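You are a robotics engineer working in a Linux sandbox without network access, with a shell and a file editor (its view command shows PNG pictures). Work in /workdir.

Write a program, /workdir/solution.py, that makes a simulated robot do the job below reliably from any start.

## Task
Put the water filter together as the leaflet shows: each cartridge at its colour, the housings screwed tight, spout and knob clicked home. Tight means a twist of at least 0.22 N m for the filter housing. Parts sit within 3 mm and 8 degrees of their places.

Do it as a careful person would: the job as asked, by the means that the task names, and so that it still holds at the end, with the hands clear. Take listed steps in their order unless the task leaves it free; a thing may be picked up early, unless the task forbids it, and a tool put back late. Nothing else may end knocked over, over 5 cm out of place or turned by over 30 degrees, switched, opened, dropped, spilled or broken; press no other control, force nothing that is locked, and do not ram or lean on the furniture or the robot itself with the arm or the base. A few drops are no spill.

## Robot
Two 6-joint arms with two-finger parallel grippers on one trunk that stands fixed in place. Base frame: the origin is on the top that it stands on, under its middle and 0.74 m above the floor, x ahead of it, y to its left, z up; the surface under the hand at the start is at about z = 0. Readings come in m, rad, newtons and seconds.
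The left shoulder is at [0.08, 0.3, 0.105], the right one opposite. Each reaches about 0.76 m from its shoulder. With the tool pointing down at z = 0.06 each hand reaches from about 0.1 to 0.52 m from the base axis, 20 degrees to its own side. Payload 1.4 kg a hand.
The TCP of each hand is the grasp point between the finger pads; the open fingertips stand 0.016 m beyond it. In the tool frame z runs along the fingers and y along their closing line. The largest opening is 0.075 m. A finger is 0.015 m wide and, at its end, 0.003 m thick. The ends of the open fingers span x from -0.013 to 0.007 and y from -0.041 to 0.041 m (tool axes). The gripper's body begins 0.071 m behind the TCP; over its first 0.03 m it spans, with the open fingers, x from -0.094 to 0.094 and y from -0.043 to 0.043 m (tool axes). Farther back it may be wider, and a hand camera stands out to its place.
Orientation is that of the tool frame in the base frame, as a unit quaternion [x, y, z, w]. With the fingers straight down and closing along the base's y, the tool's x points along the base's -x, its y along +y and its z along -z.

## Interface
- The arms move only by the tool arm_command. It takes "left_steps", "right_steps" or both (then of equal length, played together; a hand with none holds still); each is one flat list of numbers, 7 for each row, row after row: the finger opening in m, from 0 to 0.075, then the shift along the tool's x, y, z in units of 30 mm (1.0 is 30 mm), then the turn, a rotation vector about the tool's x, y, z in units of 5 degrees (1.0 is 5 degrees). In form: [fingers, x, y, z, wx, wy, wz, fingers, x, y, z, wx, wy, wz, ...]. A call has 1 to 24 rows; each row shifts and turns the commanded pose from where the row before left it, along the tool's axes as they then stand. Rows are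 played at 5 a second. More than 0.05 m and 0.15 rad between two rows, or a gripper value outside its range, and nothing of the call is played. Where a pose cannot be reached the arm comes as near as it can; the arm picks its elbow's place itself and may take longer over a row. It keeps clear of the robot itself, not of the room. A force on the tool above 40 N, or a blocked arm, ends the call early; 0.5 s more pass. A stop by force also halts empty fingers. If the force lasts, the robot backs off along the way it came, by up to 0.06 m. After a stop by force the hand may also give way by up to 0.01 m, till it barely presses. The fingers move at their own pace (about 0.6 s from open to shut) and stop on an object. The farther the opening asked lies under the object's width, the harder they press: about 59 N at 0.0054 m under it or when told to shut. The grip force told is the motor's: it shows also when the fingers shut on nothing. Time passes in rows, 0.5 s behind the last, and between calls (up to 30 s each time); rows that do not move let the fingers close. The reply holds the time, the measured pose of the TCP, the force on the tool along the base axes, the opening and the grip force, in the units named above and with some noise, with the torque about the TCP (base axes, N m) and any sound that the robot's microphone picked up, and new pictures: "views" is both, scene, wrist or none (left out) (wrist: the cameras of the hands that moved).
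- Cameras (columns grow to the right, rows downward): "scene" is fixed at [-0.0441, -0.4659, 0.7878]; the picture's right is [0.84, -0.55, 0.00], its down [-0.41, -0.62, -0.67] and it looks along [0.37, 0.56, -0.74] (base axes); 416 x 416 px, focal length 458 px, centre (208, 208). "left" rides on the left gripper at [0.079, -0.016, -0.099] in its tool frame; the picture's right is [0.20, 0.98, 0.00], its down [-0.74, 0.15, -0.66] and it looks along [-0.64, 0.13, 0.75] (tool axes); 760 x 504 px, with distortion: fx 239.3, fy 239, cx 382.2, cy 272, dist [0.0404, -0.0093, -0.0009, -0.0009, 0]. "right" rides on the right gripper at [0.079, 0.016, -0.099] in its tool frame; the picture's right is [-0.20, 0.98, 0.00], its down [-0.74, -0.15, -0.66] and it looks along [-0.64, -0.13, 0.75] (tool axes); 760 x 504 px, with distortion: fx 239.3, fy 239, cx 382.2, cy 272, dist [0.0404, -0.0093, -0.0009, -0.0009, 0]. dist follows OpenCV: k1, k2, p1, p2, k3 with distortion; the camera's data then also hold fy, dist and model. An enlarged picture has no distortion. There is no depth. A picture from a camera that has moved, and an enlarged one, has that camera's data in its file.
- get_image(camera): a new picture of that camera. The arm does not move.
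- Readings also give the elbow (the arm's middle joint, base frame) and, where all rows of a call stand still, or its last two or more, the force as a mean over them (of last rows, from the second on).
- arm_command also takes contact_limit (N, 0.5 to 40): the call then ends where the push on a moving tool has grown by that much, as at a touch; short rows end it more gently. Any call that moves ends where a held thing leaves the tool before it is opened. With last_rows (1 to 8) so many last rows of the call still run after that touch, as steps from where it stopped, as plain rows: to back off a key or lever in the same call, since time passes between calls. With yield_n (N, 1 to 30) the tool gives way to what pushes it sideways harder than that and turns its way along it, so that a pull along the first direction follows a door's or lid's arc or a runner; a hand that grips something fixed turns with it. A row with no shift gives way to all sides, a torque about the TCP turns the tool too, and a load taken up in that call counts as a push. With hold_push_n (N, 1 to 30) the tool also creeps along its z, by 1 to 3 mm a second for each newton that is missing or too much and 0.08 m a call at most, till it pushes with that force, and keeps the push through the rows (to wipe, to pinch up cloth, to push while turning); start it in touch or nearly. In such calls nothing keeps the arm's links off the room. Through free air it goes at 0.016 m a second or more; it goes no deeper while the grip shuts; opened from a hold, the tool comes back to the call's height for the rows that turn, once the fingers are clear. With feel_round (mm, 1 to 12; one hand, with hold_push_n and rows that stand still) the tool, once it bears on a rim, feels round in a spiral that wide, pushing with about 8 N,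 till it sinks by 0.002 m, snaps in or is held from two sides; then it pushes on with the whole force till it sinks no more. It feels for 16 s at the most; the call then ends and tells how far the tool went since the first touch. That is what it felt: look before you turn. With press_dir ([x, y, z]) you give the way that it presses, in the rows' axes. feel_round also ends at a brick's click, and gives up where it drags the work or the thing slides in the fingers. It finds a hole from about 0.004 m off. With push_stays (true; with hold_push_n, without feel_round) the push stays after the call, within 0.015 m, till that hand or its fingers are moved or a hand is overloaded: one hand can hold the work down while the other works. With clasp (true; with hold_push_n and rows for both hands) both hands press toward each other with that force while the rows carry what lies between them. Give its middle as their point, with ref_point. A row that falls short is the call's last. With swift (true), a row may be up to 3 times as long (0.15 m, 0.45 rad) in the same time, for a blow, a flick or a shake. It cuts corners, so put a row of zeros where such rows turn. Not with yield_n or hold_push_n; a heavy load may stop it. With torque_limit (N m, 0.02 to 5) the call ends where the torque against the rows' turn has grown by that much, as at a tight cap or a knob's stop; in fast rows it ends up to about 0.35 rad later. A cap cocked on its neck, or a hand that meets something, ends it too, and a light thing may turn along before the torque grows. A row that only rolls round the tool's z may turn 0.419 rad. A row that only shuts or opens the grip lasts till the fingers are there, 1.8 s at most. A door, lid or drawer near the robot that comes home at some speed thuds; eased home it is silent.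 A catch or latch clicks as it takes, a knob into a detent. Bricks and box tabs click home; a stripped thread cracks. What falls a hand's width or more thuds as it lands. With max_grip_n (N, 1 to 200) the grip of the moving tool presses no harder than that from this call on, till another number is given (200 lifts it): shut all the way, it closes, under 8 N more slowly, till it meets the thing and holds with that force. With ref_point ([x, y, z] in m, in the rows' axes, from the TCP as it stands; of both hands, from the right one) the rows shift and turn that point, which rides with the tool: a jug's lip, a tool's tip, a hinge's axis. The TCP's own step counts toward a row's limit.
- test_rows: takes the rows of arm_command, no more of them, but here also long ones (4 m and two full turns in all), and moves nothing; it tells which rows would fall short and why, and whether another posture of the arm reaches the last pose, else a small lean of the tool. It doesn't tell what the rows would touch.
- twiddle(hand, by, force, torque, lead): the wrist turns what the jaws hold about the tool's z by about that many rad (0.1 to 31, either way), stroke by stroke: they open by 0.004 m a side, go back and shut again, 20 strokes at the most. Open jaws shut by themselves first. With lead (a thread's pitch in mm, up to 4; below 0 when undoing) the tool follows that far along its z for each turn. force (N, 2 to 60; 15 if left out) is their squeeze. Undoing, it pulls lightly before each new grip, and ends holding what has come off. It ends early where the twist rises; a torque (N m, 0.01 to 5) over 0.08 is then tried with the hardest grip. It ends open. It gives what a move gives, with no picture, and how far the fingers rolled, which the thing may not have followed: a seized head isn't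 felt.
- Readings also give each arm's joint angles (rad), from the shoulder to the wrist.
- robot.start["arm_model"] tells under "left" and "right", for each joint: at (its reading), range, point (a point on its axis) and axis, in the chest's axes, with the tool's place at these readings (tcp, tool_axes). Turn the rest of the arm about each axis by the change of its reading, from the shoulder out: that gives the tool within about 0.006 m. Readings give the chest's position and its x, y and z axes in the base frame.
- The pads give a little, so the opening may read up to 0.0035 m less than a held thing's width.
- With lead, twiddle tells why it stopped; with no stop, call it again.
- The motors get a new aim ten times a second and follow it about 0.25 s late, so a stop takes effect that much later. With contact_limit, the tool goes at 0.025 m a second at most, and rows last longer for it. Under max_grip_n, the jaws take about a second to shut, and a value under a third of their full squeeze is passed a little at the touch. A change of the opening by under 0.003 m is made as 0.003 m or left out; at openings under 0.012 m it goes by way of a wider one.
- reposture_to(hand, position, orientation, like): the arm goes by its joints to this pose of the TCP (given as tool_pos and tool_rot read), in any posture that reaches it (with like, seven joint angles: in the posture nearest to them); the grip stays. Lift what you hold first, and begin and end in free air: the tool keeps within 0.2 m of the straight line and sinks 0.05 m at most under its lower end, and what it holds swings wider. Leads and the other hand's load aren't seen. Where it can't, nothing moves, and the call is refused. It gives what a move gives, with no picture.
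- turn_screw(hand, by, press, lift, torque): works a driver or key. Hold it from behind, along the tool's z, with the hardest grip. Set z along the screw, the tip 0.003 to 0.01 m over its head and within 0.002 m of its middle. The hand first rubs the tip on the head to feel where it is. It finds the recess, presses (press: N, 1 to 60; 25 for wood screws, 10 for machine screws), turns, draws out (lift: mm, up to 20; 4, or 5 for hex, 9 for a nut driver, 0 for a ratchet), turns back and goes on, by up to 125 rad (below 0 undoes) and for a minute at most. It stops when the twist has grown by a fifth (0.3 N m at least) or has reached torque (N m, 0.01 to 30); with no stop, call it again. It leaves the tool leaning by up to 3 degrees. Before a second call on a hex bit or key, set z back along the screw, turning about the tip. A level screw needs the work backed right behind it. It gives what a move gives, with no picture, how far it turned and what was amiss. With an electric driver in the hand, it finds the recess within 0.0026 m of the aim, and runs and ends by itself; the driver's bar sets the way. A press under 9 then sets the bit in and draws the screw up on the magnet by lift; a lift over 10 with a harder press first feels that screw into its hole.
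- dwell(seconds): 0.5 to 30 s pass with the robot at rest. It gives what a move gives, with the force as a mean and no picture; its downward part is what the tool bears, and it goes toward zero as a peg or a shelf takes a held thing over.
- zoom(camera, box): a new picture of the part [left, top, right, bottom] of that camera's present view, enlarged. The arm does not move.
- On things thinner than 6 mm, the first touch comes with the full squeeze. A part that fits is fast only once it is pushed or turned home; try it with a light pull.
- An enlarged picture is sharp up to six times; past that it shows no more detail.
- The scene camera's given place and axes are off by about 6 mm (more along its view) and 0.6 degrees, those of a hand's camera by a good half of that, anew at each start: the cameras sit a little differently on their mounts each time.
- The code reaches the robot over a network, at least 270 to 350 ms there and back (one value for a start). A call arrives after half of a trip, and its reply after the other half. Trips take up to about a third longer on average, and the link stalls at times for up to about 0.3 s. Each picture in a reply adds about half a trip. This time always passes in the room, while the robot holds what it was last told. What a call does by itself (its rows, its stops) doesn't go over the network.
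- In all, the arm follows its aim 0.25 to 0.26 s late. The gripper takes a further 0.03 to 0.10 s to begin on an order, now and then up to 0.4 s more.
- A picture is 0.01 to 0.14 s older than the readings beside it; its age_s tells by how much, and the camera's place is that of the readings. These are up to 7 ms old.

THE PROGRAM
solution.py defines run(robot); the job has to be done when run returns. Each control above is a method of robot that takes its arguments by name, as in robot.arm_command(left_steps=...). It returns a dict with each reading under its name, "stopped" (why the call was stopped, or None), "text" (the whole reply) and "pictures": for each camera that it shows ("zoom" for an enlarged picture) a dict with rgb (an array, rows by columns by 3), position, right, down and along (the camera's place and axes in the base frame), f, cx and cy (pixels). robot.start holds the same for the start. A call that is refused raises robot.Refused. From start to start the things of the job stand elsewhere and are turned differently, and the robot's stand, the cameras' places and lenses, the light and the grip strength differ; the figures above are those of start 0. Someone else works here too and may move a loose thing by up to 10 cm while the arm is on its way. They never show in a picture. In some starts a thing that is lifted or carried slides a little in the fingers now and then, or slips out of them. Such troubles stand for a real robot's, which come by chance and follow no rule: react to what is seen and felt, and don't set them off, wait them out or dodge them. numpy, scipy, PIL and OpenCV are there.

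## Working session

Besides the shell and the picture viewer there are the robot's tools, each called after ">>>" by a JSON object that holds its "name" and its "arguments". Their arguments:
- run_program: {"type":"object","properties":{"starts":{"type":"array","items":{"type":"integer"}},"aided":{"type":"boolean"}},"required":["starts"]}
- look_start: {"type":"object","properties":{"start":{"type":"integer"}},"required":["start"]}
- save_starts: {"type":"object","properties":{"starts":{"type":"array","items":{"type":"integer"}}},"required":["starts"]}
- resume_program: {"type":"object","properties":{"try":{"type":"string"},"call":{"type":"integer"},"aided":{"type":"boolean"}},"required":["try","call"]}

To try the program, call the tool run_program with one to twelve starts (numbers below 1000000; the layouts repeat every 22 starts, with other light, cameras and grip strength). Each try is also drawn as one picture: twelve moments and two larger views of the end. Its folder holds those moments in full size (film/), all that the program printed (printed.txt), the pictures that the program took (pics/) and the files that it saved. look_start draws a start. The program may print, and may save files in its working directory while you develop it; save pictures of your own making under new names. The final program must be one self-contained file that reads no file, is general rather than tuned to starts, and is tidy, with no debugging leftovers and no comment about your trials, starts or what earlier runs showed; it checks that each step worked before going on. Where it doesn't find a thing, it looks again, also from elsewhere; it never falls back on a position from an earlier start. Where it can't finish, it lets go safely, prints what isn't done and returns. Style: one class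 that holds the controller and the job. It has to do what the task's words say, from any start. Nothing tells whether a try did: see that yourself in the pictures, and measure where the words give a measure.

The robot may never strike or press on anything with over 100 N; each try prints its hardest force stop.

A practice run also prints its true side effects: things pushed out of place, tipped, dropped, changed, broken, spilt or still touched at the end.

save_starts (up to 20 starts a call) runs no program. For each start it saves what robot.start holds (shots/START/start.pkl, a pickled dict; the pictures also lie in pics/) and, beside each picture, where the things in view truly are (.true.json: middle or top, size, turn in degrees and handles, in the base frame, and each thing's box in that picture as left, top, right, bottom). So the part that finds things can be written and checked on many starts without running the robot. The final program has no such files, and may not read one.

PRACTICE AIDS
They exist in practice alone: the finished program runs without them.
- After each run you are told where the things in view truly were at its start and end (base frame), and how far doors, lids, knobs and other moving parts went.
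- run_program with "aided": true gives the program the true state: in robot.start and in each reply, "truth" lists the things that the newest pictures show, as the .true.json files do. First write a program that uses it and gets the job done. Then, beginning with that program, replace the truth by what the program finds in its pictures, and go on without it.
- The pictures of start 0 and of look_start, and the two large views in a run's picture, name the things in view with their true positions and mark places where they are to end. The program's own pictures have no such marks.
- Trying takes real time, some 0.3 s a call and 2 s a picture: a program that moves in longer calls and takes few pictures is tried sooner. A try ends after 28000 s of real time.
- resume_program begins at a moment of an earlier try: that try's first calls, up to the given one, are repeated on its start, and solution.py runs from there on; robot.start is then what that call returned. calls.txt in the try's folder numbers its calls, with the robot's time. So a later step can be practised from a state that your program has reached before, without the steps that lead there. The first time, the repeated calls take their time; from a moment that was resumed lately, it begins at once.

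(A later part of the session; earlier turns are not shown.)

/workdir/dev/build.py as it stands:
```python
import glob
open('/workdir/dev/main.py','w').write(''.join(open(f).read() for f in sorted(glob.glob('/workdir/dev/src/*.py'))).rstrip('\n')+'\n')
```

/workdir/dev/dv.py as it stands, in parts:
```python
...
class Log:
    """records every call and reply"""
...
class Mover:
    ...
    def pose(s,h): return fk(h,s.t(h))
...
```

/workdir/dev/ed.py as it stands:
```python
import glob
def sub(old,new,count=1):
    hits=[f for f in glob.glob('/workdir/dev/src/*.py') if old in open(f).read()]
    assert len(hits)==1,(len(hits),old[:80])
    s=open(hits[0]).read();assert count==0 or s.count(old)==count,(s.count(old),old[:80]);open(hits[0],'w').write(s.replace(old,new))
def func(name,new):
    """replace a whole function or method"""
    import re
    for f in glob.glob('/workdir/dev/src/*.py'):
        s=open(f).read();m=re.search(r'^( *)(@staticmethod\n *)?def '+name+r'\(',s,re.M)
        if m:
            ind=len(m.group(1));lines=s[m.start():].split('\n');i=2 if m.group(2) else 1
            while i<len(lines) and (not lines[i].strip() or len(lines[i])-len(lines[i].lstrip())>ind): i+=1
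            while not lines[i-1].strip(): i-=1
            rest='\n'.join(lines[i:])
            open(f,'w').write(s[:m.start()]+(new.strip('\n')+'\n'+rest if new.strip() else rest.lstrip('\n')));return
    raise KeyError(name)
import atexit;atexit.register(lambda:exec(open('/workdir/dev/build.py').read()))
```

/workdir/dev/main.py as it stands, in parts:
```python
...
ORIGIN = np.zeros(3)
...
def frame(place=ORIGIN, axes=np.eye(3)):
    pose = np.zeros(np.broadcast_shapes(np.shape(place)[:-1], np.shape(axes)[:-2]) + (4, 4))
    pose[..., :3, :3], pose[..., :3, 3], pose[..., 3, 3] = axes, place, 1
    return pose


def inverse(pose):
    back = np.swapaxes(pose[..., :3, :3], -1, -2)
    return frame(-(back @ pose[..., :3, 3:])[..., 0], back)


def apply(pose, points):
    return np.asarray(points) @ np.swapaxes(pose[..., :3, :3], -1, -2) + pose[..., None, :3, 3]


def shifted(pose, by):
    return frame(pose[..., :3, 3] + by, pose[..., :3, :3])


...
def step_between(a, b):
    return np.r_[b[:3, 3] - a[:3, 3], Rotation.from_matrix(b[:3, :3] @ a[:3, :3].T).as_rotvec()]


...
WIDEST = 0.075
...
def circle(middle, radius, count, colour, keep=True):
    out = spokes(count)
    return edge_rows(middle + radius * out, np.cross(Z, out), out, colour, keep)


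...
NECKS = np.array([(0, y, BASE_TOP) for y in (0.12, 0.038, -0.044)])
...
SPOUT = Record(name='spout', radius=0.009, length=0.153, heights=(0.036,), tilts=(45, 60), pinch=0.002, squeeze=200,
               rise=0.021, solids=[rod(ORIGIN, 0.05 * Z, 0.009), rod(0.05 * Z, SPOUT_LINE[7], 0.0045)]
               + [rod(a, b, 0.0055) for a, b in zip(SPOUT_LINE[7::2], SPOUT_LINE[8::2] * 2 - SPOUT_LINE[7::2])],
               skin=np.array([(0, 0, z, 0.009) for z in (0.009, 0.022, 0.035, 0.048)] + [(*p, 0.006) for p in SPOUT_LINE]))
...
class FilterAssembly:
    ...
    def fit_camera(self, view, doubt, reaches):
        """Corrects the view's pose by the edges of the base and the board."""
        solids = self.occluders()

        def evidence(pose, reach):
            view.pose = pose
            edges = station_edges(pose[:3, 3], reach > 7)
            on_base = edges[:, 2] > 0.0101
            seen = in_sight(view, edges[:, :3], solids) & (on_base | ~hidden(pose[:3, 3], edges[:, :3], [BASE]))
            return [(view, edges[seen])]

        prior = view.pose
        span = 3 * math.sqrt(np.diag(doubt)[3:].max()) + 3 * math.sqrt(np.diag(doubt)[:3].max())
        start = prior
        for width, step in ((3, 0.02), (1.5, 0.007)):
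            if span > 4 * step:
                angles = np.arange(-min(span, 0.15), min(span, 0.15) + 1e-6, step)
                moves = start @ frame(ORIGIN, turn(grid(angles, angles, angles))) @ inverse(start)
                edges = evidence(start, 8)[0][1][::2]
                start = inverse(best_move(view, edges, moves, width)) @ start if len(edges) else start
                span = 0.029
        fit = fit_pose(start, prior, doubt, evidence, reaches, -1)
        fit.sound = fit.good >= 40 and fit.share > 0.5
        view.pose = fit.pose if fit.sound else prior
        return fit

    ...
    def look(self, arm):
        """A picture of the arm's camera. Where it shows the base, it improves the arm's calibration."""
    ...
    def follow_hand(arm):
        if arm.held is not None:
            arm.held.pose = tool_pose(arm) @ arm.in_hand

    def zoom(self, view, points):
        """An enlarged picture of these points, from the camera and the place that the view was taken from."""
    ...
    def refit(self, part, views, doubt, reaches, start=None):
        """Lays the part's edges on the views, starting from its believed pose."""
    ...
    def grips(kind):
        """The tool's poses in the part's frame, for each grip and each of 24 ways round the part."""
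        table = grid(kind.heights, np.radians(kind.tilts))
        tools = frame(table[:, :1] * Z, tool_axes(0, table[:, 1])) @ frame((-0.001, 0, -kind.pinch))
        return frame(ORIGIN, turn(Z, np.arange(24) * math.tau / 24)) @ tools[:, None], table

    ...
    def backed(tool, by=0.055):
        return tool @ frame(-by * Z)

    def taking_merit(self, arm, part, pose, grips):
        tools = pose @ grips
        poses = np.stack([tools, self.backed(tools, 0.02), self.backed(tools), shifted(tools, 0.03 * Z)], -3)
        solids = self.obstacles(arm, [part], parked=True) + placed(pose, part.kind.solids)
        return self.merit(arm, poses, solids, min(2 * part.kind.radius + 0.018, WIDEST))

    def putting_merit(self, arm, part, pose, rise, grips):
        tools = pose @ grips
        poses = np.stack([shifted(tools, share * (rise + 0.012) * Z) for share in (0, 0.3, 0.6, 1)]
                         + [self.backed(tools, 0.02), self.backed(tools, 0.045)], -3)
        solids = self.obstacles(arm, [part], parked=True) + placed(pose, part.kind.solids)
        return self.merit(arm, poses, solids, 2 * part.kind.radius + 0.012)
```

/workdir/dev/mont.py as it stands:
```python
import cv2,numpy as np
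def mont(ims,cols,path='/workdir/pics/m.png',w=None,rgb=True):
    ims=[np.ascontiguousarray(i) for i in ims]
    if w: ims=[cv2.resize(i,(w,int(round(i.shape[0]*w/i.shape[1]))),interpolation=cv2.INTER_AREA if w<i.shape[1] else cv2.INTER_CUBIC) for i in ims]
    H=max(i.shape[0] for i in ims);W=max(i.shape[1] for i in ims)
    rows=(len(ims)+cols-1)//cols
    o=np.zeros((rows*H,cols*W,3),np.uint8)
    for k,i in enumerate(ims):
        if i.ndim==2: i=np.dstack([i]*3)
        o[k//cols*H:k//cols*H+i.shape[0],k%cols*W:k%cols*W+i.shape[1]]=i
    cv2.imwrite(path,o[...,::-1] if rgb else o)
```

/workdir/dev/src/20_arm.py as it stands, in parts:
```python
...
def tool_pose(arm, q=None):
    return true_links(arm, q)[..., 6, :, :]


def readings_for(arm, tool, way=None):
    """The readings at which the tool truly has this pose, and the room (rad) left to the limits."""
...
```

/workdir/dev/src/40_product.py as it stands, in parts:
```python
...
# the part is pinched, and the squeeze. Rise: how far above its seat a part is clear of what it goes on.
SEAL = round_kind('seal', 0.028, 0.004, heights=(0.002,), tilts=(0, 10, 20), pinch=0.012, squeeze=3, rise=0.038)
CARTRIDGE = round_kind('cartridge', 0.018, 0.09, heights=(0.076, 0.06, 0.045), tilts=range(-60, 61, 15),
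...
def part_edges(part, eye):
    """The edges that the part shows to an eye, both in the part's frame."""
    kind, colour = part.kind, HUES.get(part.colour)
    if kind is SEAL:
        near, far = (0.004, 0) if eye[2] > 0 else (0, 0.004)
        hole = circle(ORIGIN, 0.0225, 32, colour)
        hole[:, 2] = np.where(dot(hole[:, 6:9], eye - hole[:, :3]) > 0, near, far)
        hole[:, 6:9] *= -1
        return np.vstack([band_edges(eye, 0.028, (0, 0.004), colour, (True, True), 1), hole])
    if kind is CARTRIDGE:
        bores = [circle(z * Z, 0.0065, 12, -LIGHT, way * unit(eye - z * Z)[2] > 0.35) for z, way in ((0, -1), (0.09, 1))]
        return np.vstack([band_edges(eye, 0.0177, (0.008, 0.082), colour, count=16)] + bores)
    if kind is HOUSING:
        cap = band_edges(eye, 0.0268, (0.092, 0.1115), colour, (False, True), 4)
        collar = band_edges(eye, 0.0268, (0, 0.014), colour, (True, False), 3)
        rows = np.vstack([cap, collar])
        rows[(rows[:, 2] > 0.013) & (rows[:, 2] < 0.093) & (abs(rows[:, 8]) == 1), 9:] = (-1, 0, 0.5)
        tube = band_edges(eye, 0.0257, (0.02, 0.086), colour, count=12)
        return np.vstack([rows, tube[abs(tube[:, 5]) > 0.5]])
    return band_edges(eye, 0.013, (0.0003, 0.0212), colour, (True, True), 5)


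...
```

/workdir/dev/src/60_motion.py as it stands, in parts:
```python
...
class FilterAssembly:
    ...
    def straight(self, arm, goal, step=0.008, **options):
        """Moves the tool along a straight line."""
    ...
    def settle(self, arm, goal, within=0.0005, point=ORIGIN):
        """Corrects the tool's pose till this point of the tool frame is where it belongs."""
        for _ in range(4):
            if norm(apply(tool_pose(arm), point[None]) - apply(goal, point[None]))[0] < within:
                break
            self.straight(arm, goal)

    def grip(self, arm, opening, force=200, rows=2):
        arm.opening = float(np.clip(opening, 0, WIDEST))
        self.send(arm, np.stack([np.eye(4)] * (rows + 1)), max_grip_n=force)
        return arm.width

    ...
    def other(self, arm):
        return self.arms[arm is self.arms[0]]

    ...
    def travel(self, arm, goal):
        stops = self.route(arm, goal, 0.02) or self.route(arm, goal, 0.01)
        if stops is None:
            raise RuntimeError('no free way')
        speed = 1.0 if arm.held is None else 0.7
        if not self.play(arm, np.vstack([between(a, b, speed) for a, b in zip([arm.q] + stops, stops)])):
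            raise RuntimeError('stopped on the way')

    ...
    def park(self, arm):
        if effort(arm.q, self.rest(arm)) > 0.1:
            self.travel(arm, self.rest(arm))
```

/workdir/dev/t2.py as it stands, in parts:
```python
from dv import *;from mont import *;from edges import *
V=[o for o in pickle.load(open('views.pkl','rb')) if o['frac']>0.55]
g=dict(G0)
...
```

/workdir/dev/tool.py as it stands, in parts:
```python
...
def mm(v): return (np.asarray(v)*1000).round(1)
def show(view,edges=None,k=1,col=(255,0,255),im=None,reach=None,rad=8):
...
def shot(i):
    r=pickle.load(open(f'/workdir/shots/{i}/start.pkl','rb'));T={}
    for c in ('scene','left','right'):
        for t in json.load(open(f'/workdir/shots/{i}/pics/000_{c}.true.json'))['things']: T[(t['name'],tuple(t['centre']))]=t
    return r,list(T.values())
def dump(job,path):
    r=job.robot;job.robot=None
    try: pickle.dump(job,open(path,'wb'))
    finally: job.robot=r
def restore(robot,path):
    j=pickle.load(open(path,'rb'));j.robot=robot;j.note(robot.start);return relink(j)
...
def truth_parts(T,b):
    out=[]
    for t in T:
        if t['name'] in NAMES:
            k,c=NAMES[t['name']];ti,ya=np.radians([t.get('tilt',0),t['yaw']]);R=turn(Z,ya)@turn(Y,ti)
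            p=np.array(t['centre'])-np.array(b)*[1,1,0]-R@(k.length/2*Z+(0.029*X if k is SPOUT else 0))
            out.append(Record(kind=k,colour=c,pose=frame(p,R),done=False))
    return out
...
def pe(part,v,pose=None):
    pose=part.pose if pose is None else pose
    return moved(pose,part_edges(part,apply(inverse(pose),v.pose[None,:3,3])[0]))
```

View /workdir/pics/m.png

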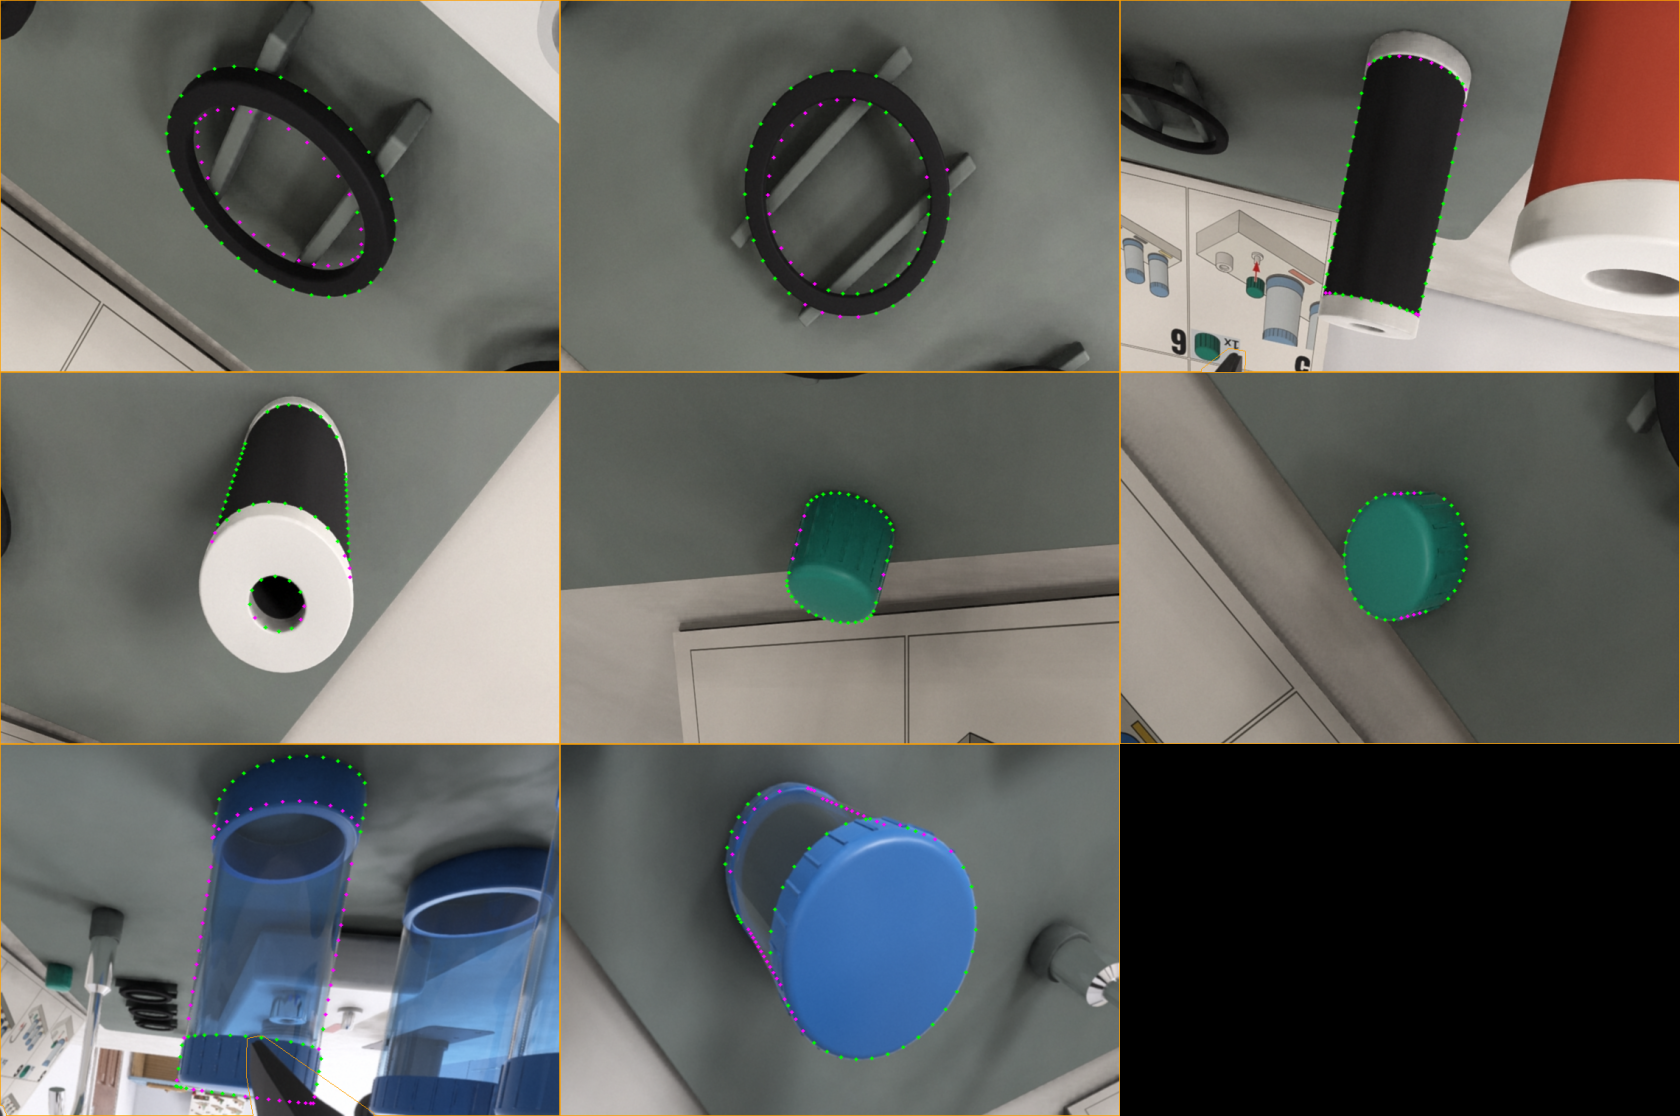

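```bash
cd /workdir/dev; python - <<'E'
from ed import *
sub("fit.sound = fit.good >= 40 and fit.share > 0.5","fit.sound = fit.good >= (40 if reaches[0] > 7 else 15) and fit.share > 0.5")
sub("hole = circle(ORIGIN, 0.0225, 32, colour)","hole = circle(ORIGIN, 0.023, 32, colour)")
sub("pinch=0.012, squeeze=3","pinch=0.010, squeeze=3")
E
cat > ex.py <<'E'
from tool import *
PICS=[]
def snap(j,arm,pts=None,part=None,name=''):
    v=j.look(arm);z=v if pts is None else j.zoom(v,pts)
    im=show(z,None if part is None else pe(part,z),reach=3,rad=10);cv2.putText(im,name,(10,30),0,1,(255,0,0),2);PICS.append(im);return v,z
def around(part,pad=0.006):
    s=part.kind.skin;return apply(part.pose,np.vstack([s[:,:3]+d*pad for d in (X,-X,Y,-Y,Z,-Z)]))
def st(j,arm,tag=''):
    r=j.reply;h=arm.name;extra=[l for l in r['text'].split('\n') if not l.startswith((h+'_','left_','right_','chest','time','left joints','right joints'))]
    print(tag,mm(tool_pose(arm)[:3,3]),'w',mm(arm.width),'g',r[h+'_finger_force'],'F',r[h+'_force'],r['stopped'] or '',*extra)
def plan(j,part,seat,arms=None,only=None):
    g,t=j.grips(part.kind);best=(-9,)
    for a in arms or j.arms:
        tk=j.taking_merit(a,part,part.pose,g);pt=j.putting_merit(a,part,seat,part.kind.rise,g)
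        if part.kind is SPOUT: tk=pt=np.minimum(tk,pt)
        sc=np.minimum(tk.max(1),pt.max(1))
        if only is not None: sc=np.where(only(t[:,0],np.degrees(t[:,1])),sc,-5)
        i=sc.argmax()
        if sc[i]>best[0]: best=(sc[i],a,g[i,tk[i].argmax()],g[i,pt[i].argmax()],t[i])
    print('plan',best[0].round(2),best[1].name,best[4]);assert best[0]>0
    return best[1:4]
def take(j,arm,part,grip,force,opening=0):
    j.park(j.other(arm));arm.opening=min(2*part.kind.radius+0.018,WIDEST)
    j.travel(arm,readings_for(arm,j.backed(part.pose@grip))[0])
    v=j.look(arm)
    if part.kind is not SPOUT:
        f=j.refit(part,[v],np.diag([.01,.01,.001,.005,.005,.005])**2,(6,4,3,2));print('refit',v.fit.good,f.good,round(f.share,2),mm(step_between(part.pose,f.pose)));part.pose=f.pose
    tool=part.pose@grip
    j.straight(arm,j.backed(tool,0.02));j.straight(arm,tool,0.005);print('err',mm(step_between(tool,tool_pose(arm))),end=' ');j.settle(arm,tool);print(mm(step_between(tool,tool_pose(arm))))
    j.grip(arm,opening,force,8);st(j,arm,'shut')
    arm.in_hand=inverse(tool_pose(arm))@part.pose;arm.in_hand[1,3]-=apply(arm.in_hand,grip[None,2,3]*Z)[0,1]*0+ (arm.in_hand@frame(grip@np.array([.001,0,part.kind.pinch,1]))[:3,3] if 0 else arm.in_hand@grip@np.array([.001,0,part.kind.pinch,1]))[1];arm.held=part
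    j.straight(arm,shifted(tool_pose(arm),0.03*Z),0.006);st(j,arm,'lift')
def inhand(j,arm,name='',doubt=(.002,.002,.002,.05,.05,.05)):
    part=arm.held;j.follow_hand(arm);v=j.look(arm);z=j.zoom(v,around(part))
    part.pose=v.tool@arm.in_hand
    if part.kind is not SPOUT:
        f=j.refit(part,[v],np.diag(doubt)**2,(6,4,3,2));f=j.refit(part,[z],np.diag(doubt)**2,(6,4,3,3),f.pose)
        new=inverse(v.tool)@f.pose;print('inhand',v.fit.good,f.good,round(f.share,2),mm(step_between(arm.in_hand,new)));arm.in_hand=new;part.pose=f.pose
    im=show(z,None if part.kind is SPOUT else pe(part,z),reach=3,rad=10);cv2.putText(im,name,(10,30),0,1,(255,0,0),2);PICS.append(im);VIEWS.append((name,part.kind.name,part.pose,v,z));j.follow_hand(arm)
VIEWS=[]
def finish(j,cols=3):
    dump(j,'job.pkl');pickle.dump(VIEWS,open('views.pkl','wb'))
    if PICS: mont(PICS,cols,path='/workdir/pics/m.png',w=560)
E
cat > /workdir/solution.py <<'E'
import sys; sys.path.insert(0,'/workdir/dev')
from ex import *
def run(robot):
    robot=Log(robot);j=restore(robot,'/workdir/runs/010_start8/job.pkl');L,R=j.arms
    j.parts=truth_parts(shot(8)[1],[.28,.095,0]);j.unsurveyed=[]
    try:
        part=j.parts[0];seat=frame(NECKS[0])
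        arm,g,g2=plan(j,part,seat,only=lambda h,t:t==0)
        take(j,arm,part,g,2)
        inhand(j,arm,'2N')
        for f in (4,8):
            j.grip(arm,0,f,8);st(j,arm,f);snap(j,arm,around(part),part,str(f))
    finally: finish(j)
E
```

```text
(no output)
```

>>> {"name": "resume_program", "arguments": {"try": "010_start8", "call": 36}}

```text
start 8: the program crashed; ended at 104 s after 0 calls; force stops 0; side effects: none; picture: runs/012_start8/film.png
truly, at the start (base frame, m): housing seal middle [0.415, 0.29, 0.021], turned -90.0 degrees; sediment cartridge middle [0.216, 0.329, 0.055], turned 89.0 degrees; housing seal middle [0.415, 0.198, 0.021], turned -90.0 degrees; carbon cartridge middle [0.342, 0.396, 0.055], turned 93.0 degrees; housing seal middle [0.415, 0.106, 0.021], turned -90.0 degrees; ceramic cartridge middle [0.219, 0.428, 0.055], turned 101.0 degrees; filter housing middle [0.245, -0.13, 0.066], turned -90.0 degrees; filter housing middle [0.245, -0.22, 0.066], turned -90.0 degrees; filter housing middle [0.34, -0.175, 0.066], turned -90.0 degrees; filter spout middle [0.43, -0.098, 0.087], turned -90.0 degrees; flow knob middle [0.501, 0.069, 0.021], turned 6.0 degrees; grey filter board middle [0.355, 0.095, 0.014], turned -90.0 degrees; water filter base middle [0.28, 0.095, 0.046], turned -90.0 degrees; leaflet middle [0.643, 0.167, 0.133], turned -87.0 degrees
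truly, at the end (base frame, m): housing seal middle [0.415, 0.29, 0.021], turned -90.0 degrees; sediment cartridge middle [0.216, 0.329, 0.055], turned 89.0 degrees; housing seal middle [0.415, 0.198, 0.021], turned -90.0 degrees; carbon cartridge middle [0.342, 0.396, 0.055], turned 93.0 degrees; housing seal middle [0.415, 0.106, 0.021], turned -90.0 degrees; ceramic cartridge middle [0.219, 0.428, 0.055], turned 101.0 degrees; filter housing middle [0.245, -0.13, 0.066], turned -90.0 degrees; filter housing middle [0.34, -0.175, 0.066], turned -90.0 degrees; filter spout middle [0.43, -0.098, 0.087], turned -90.0 degrees; flow knob middle [0.501, 0.069, 0.021], turned 6.0 degrees
plan -1.0 left [0.002 0.   ]
Traceback (most recent call last):
  File "solution.py", line 8, in run
    arm,g,g2=plan(j,part,seat,only=lambda h,t:t==0)
             ~~~~^^^^^^^^^^^^^^^^^^^^^^^^^^^^^^^^^^
  File "/workdir/dev/ex.py", line 20, in plan
    print('plan',best[0].round(2),best[1].name,best[4]);assert best[0]>0
                                                               ^^^^^^^^^
AssertionError
```

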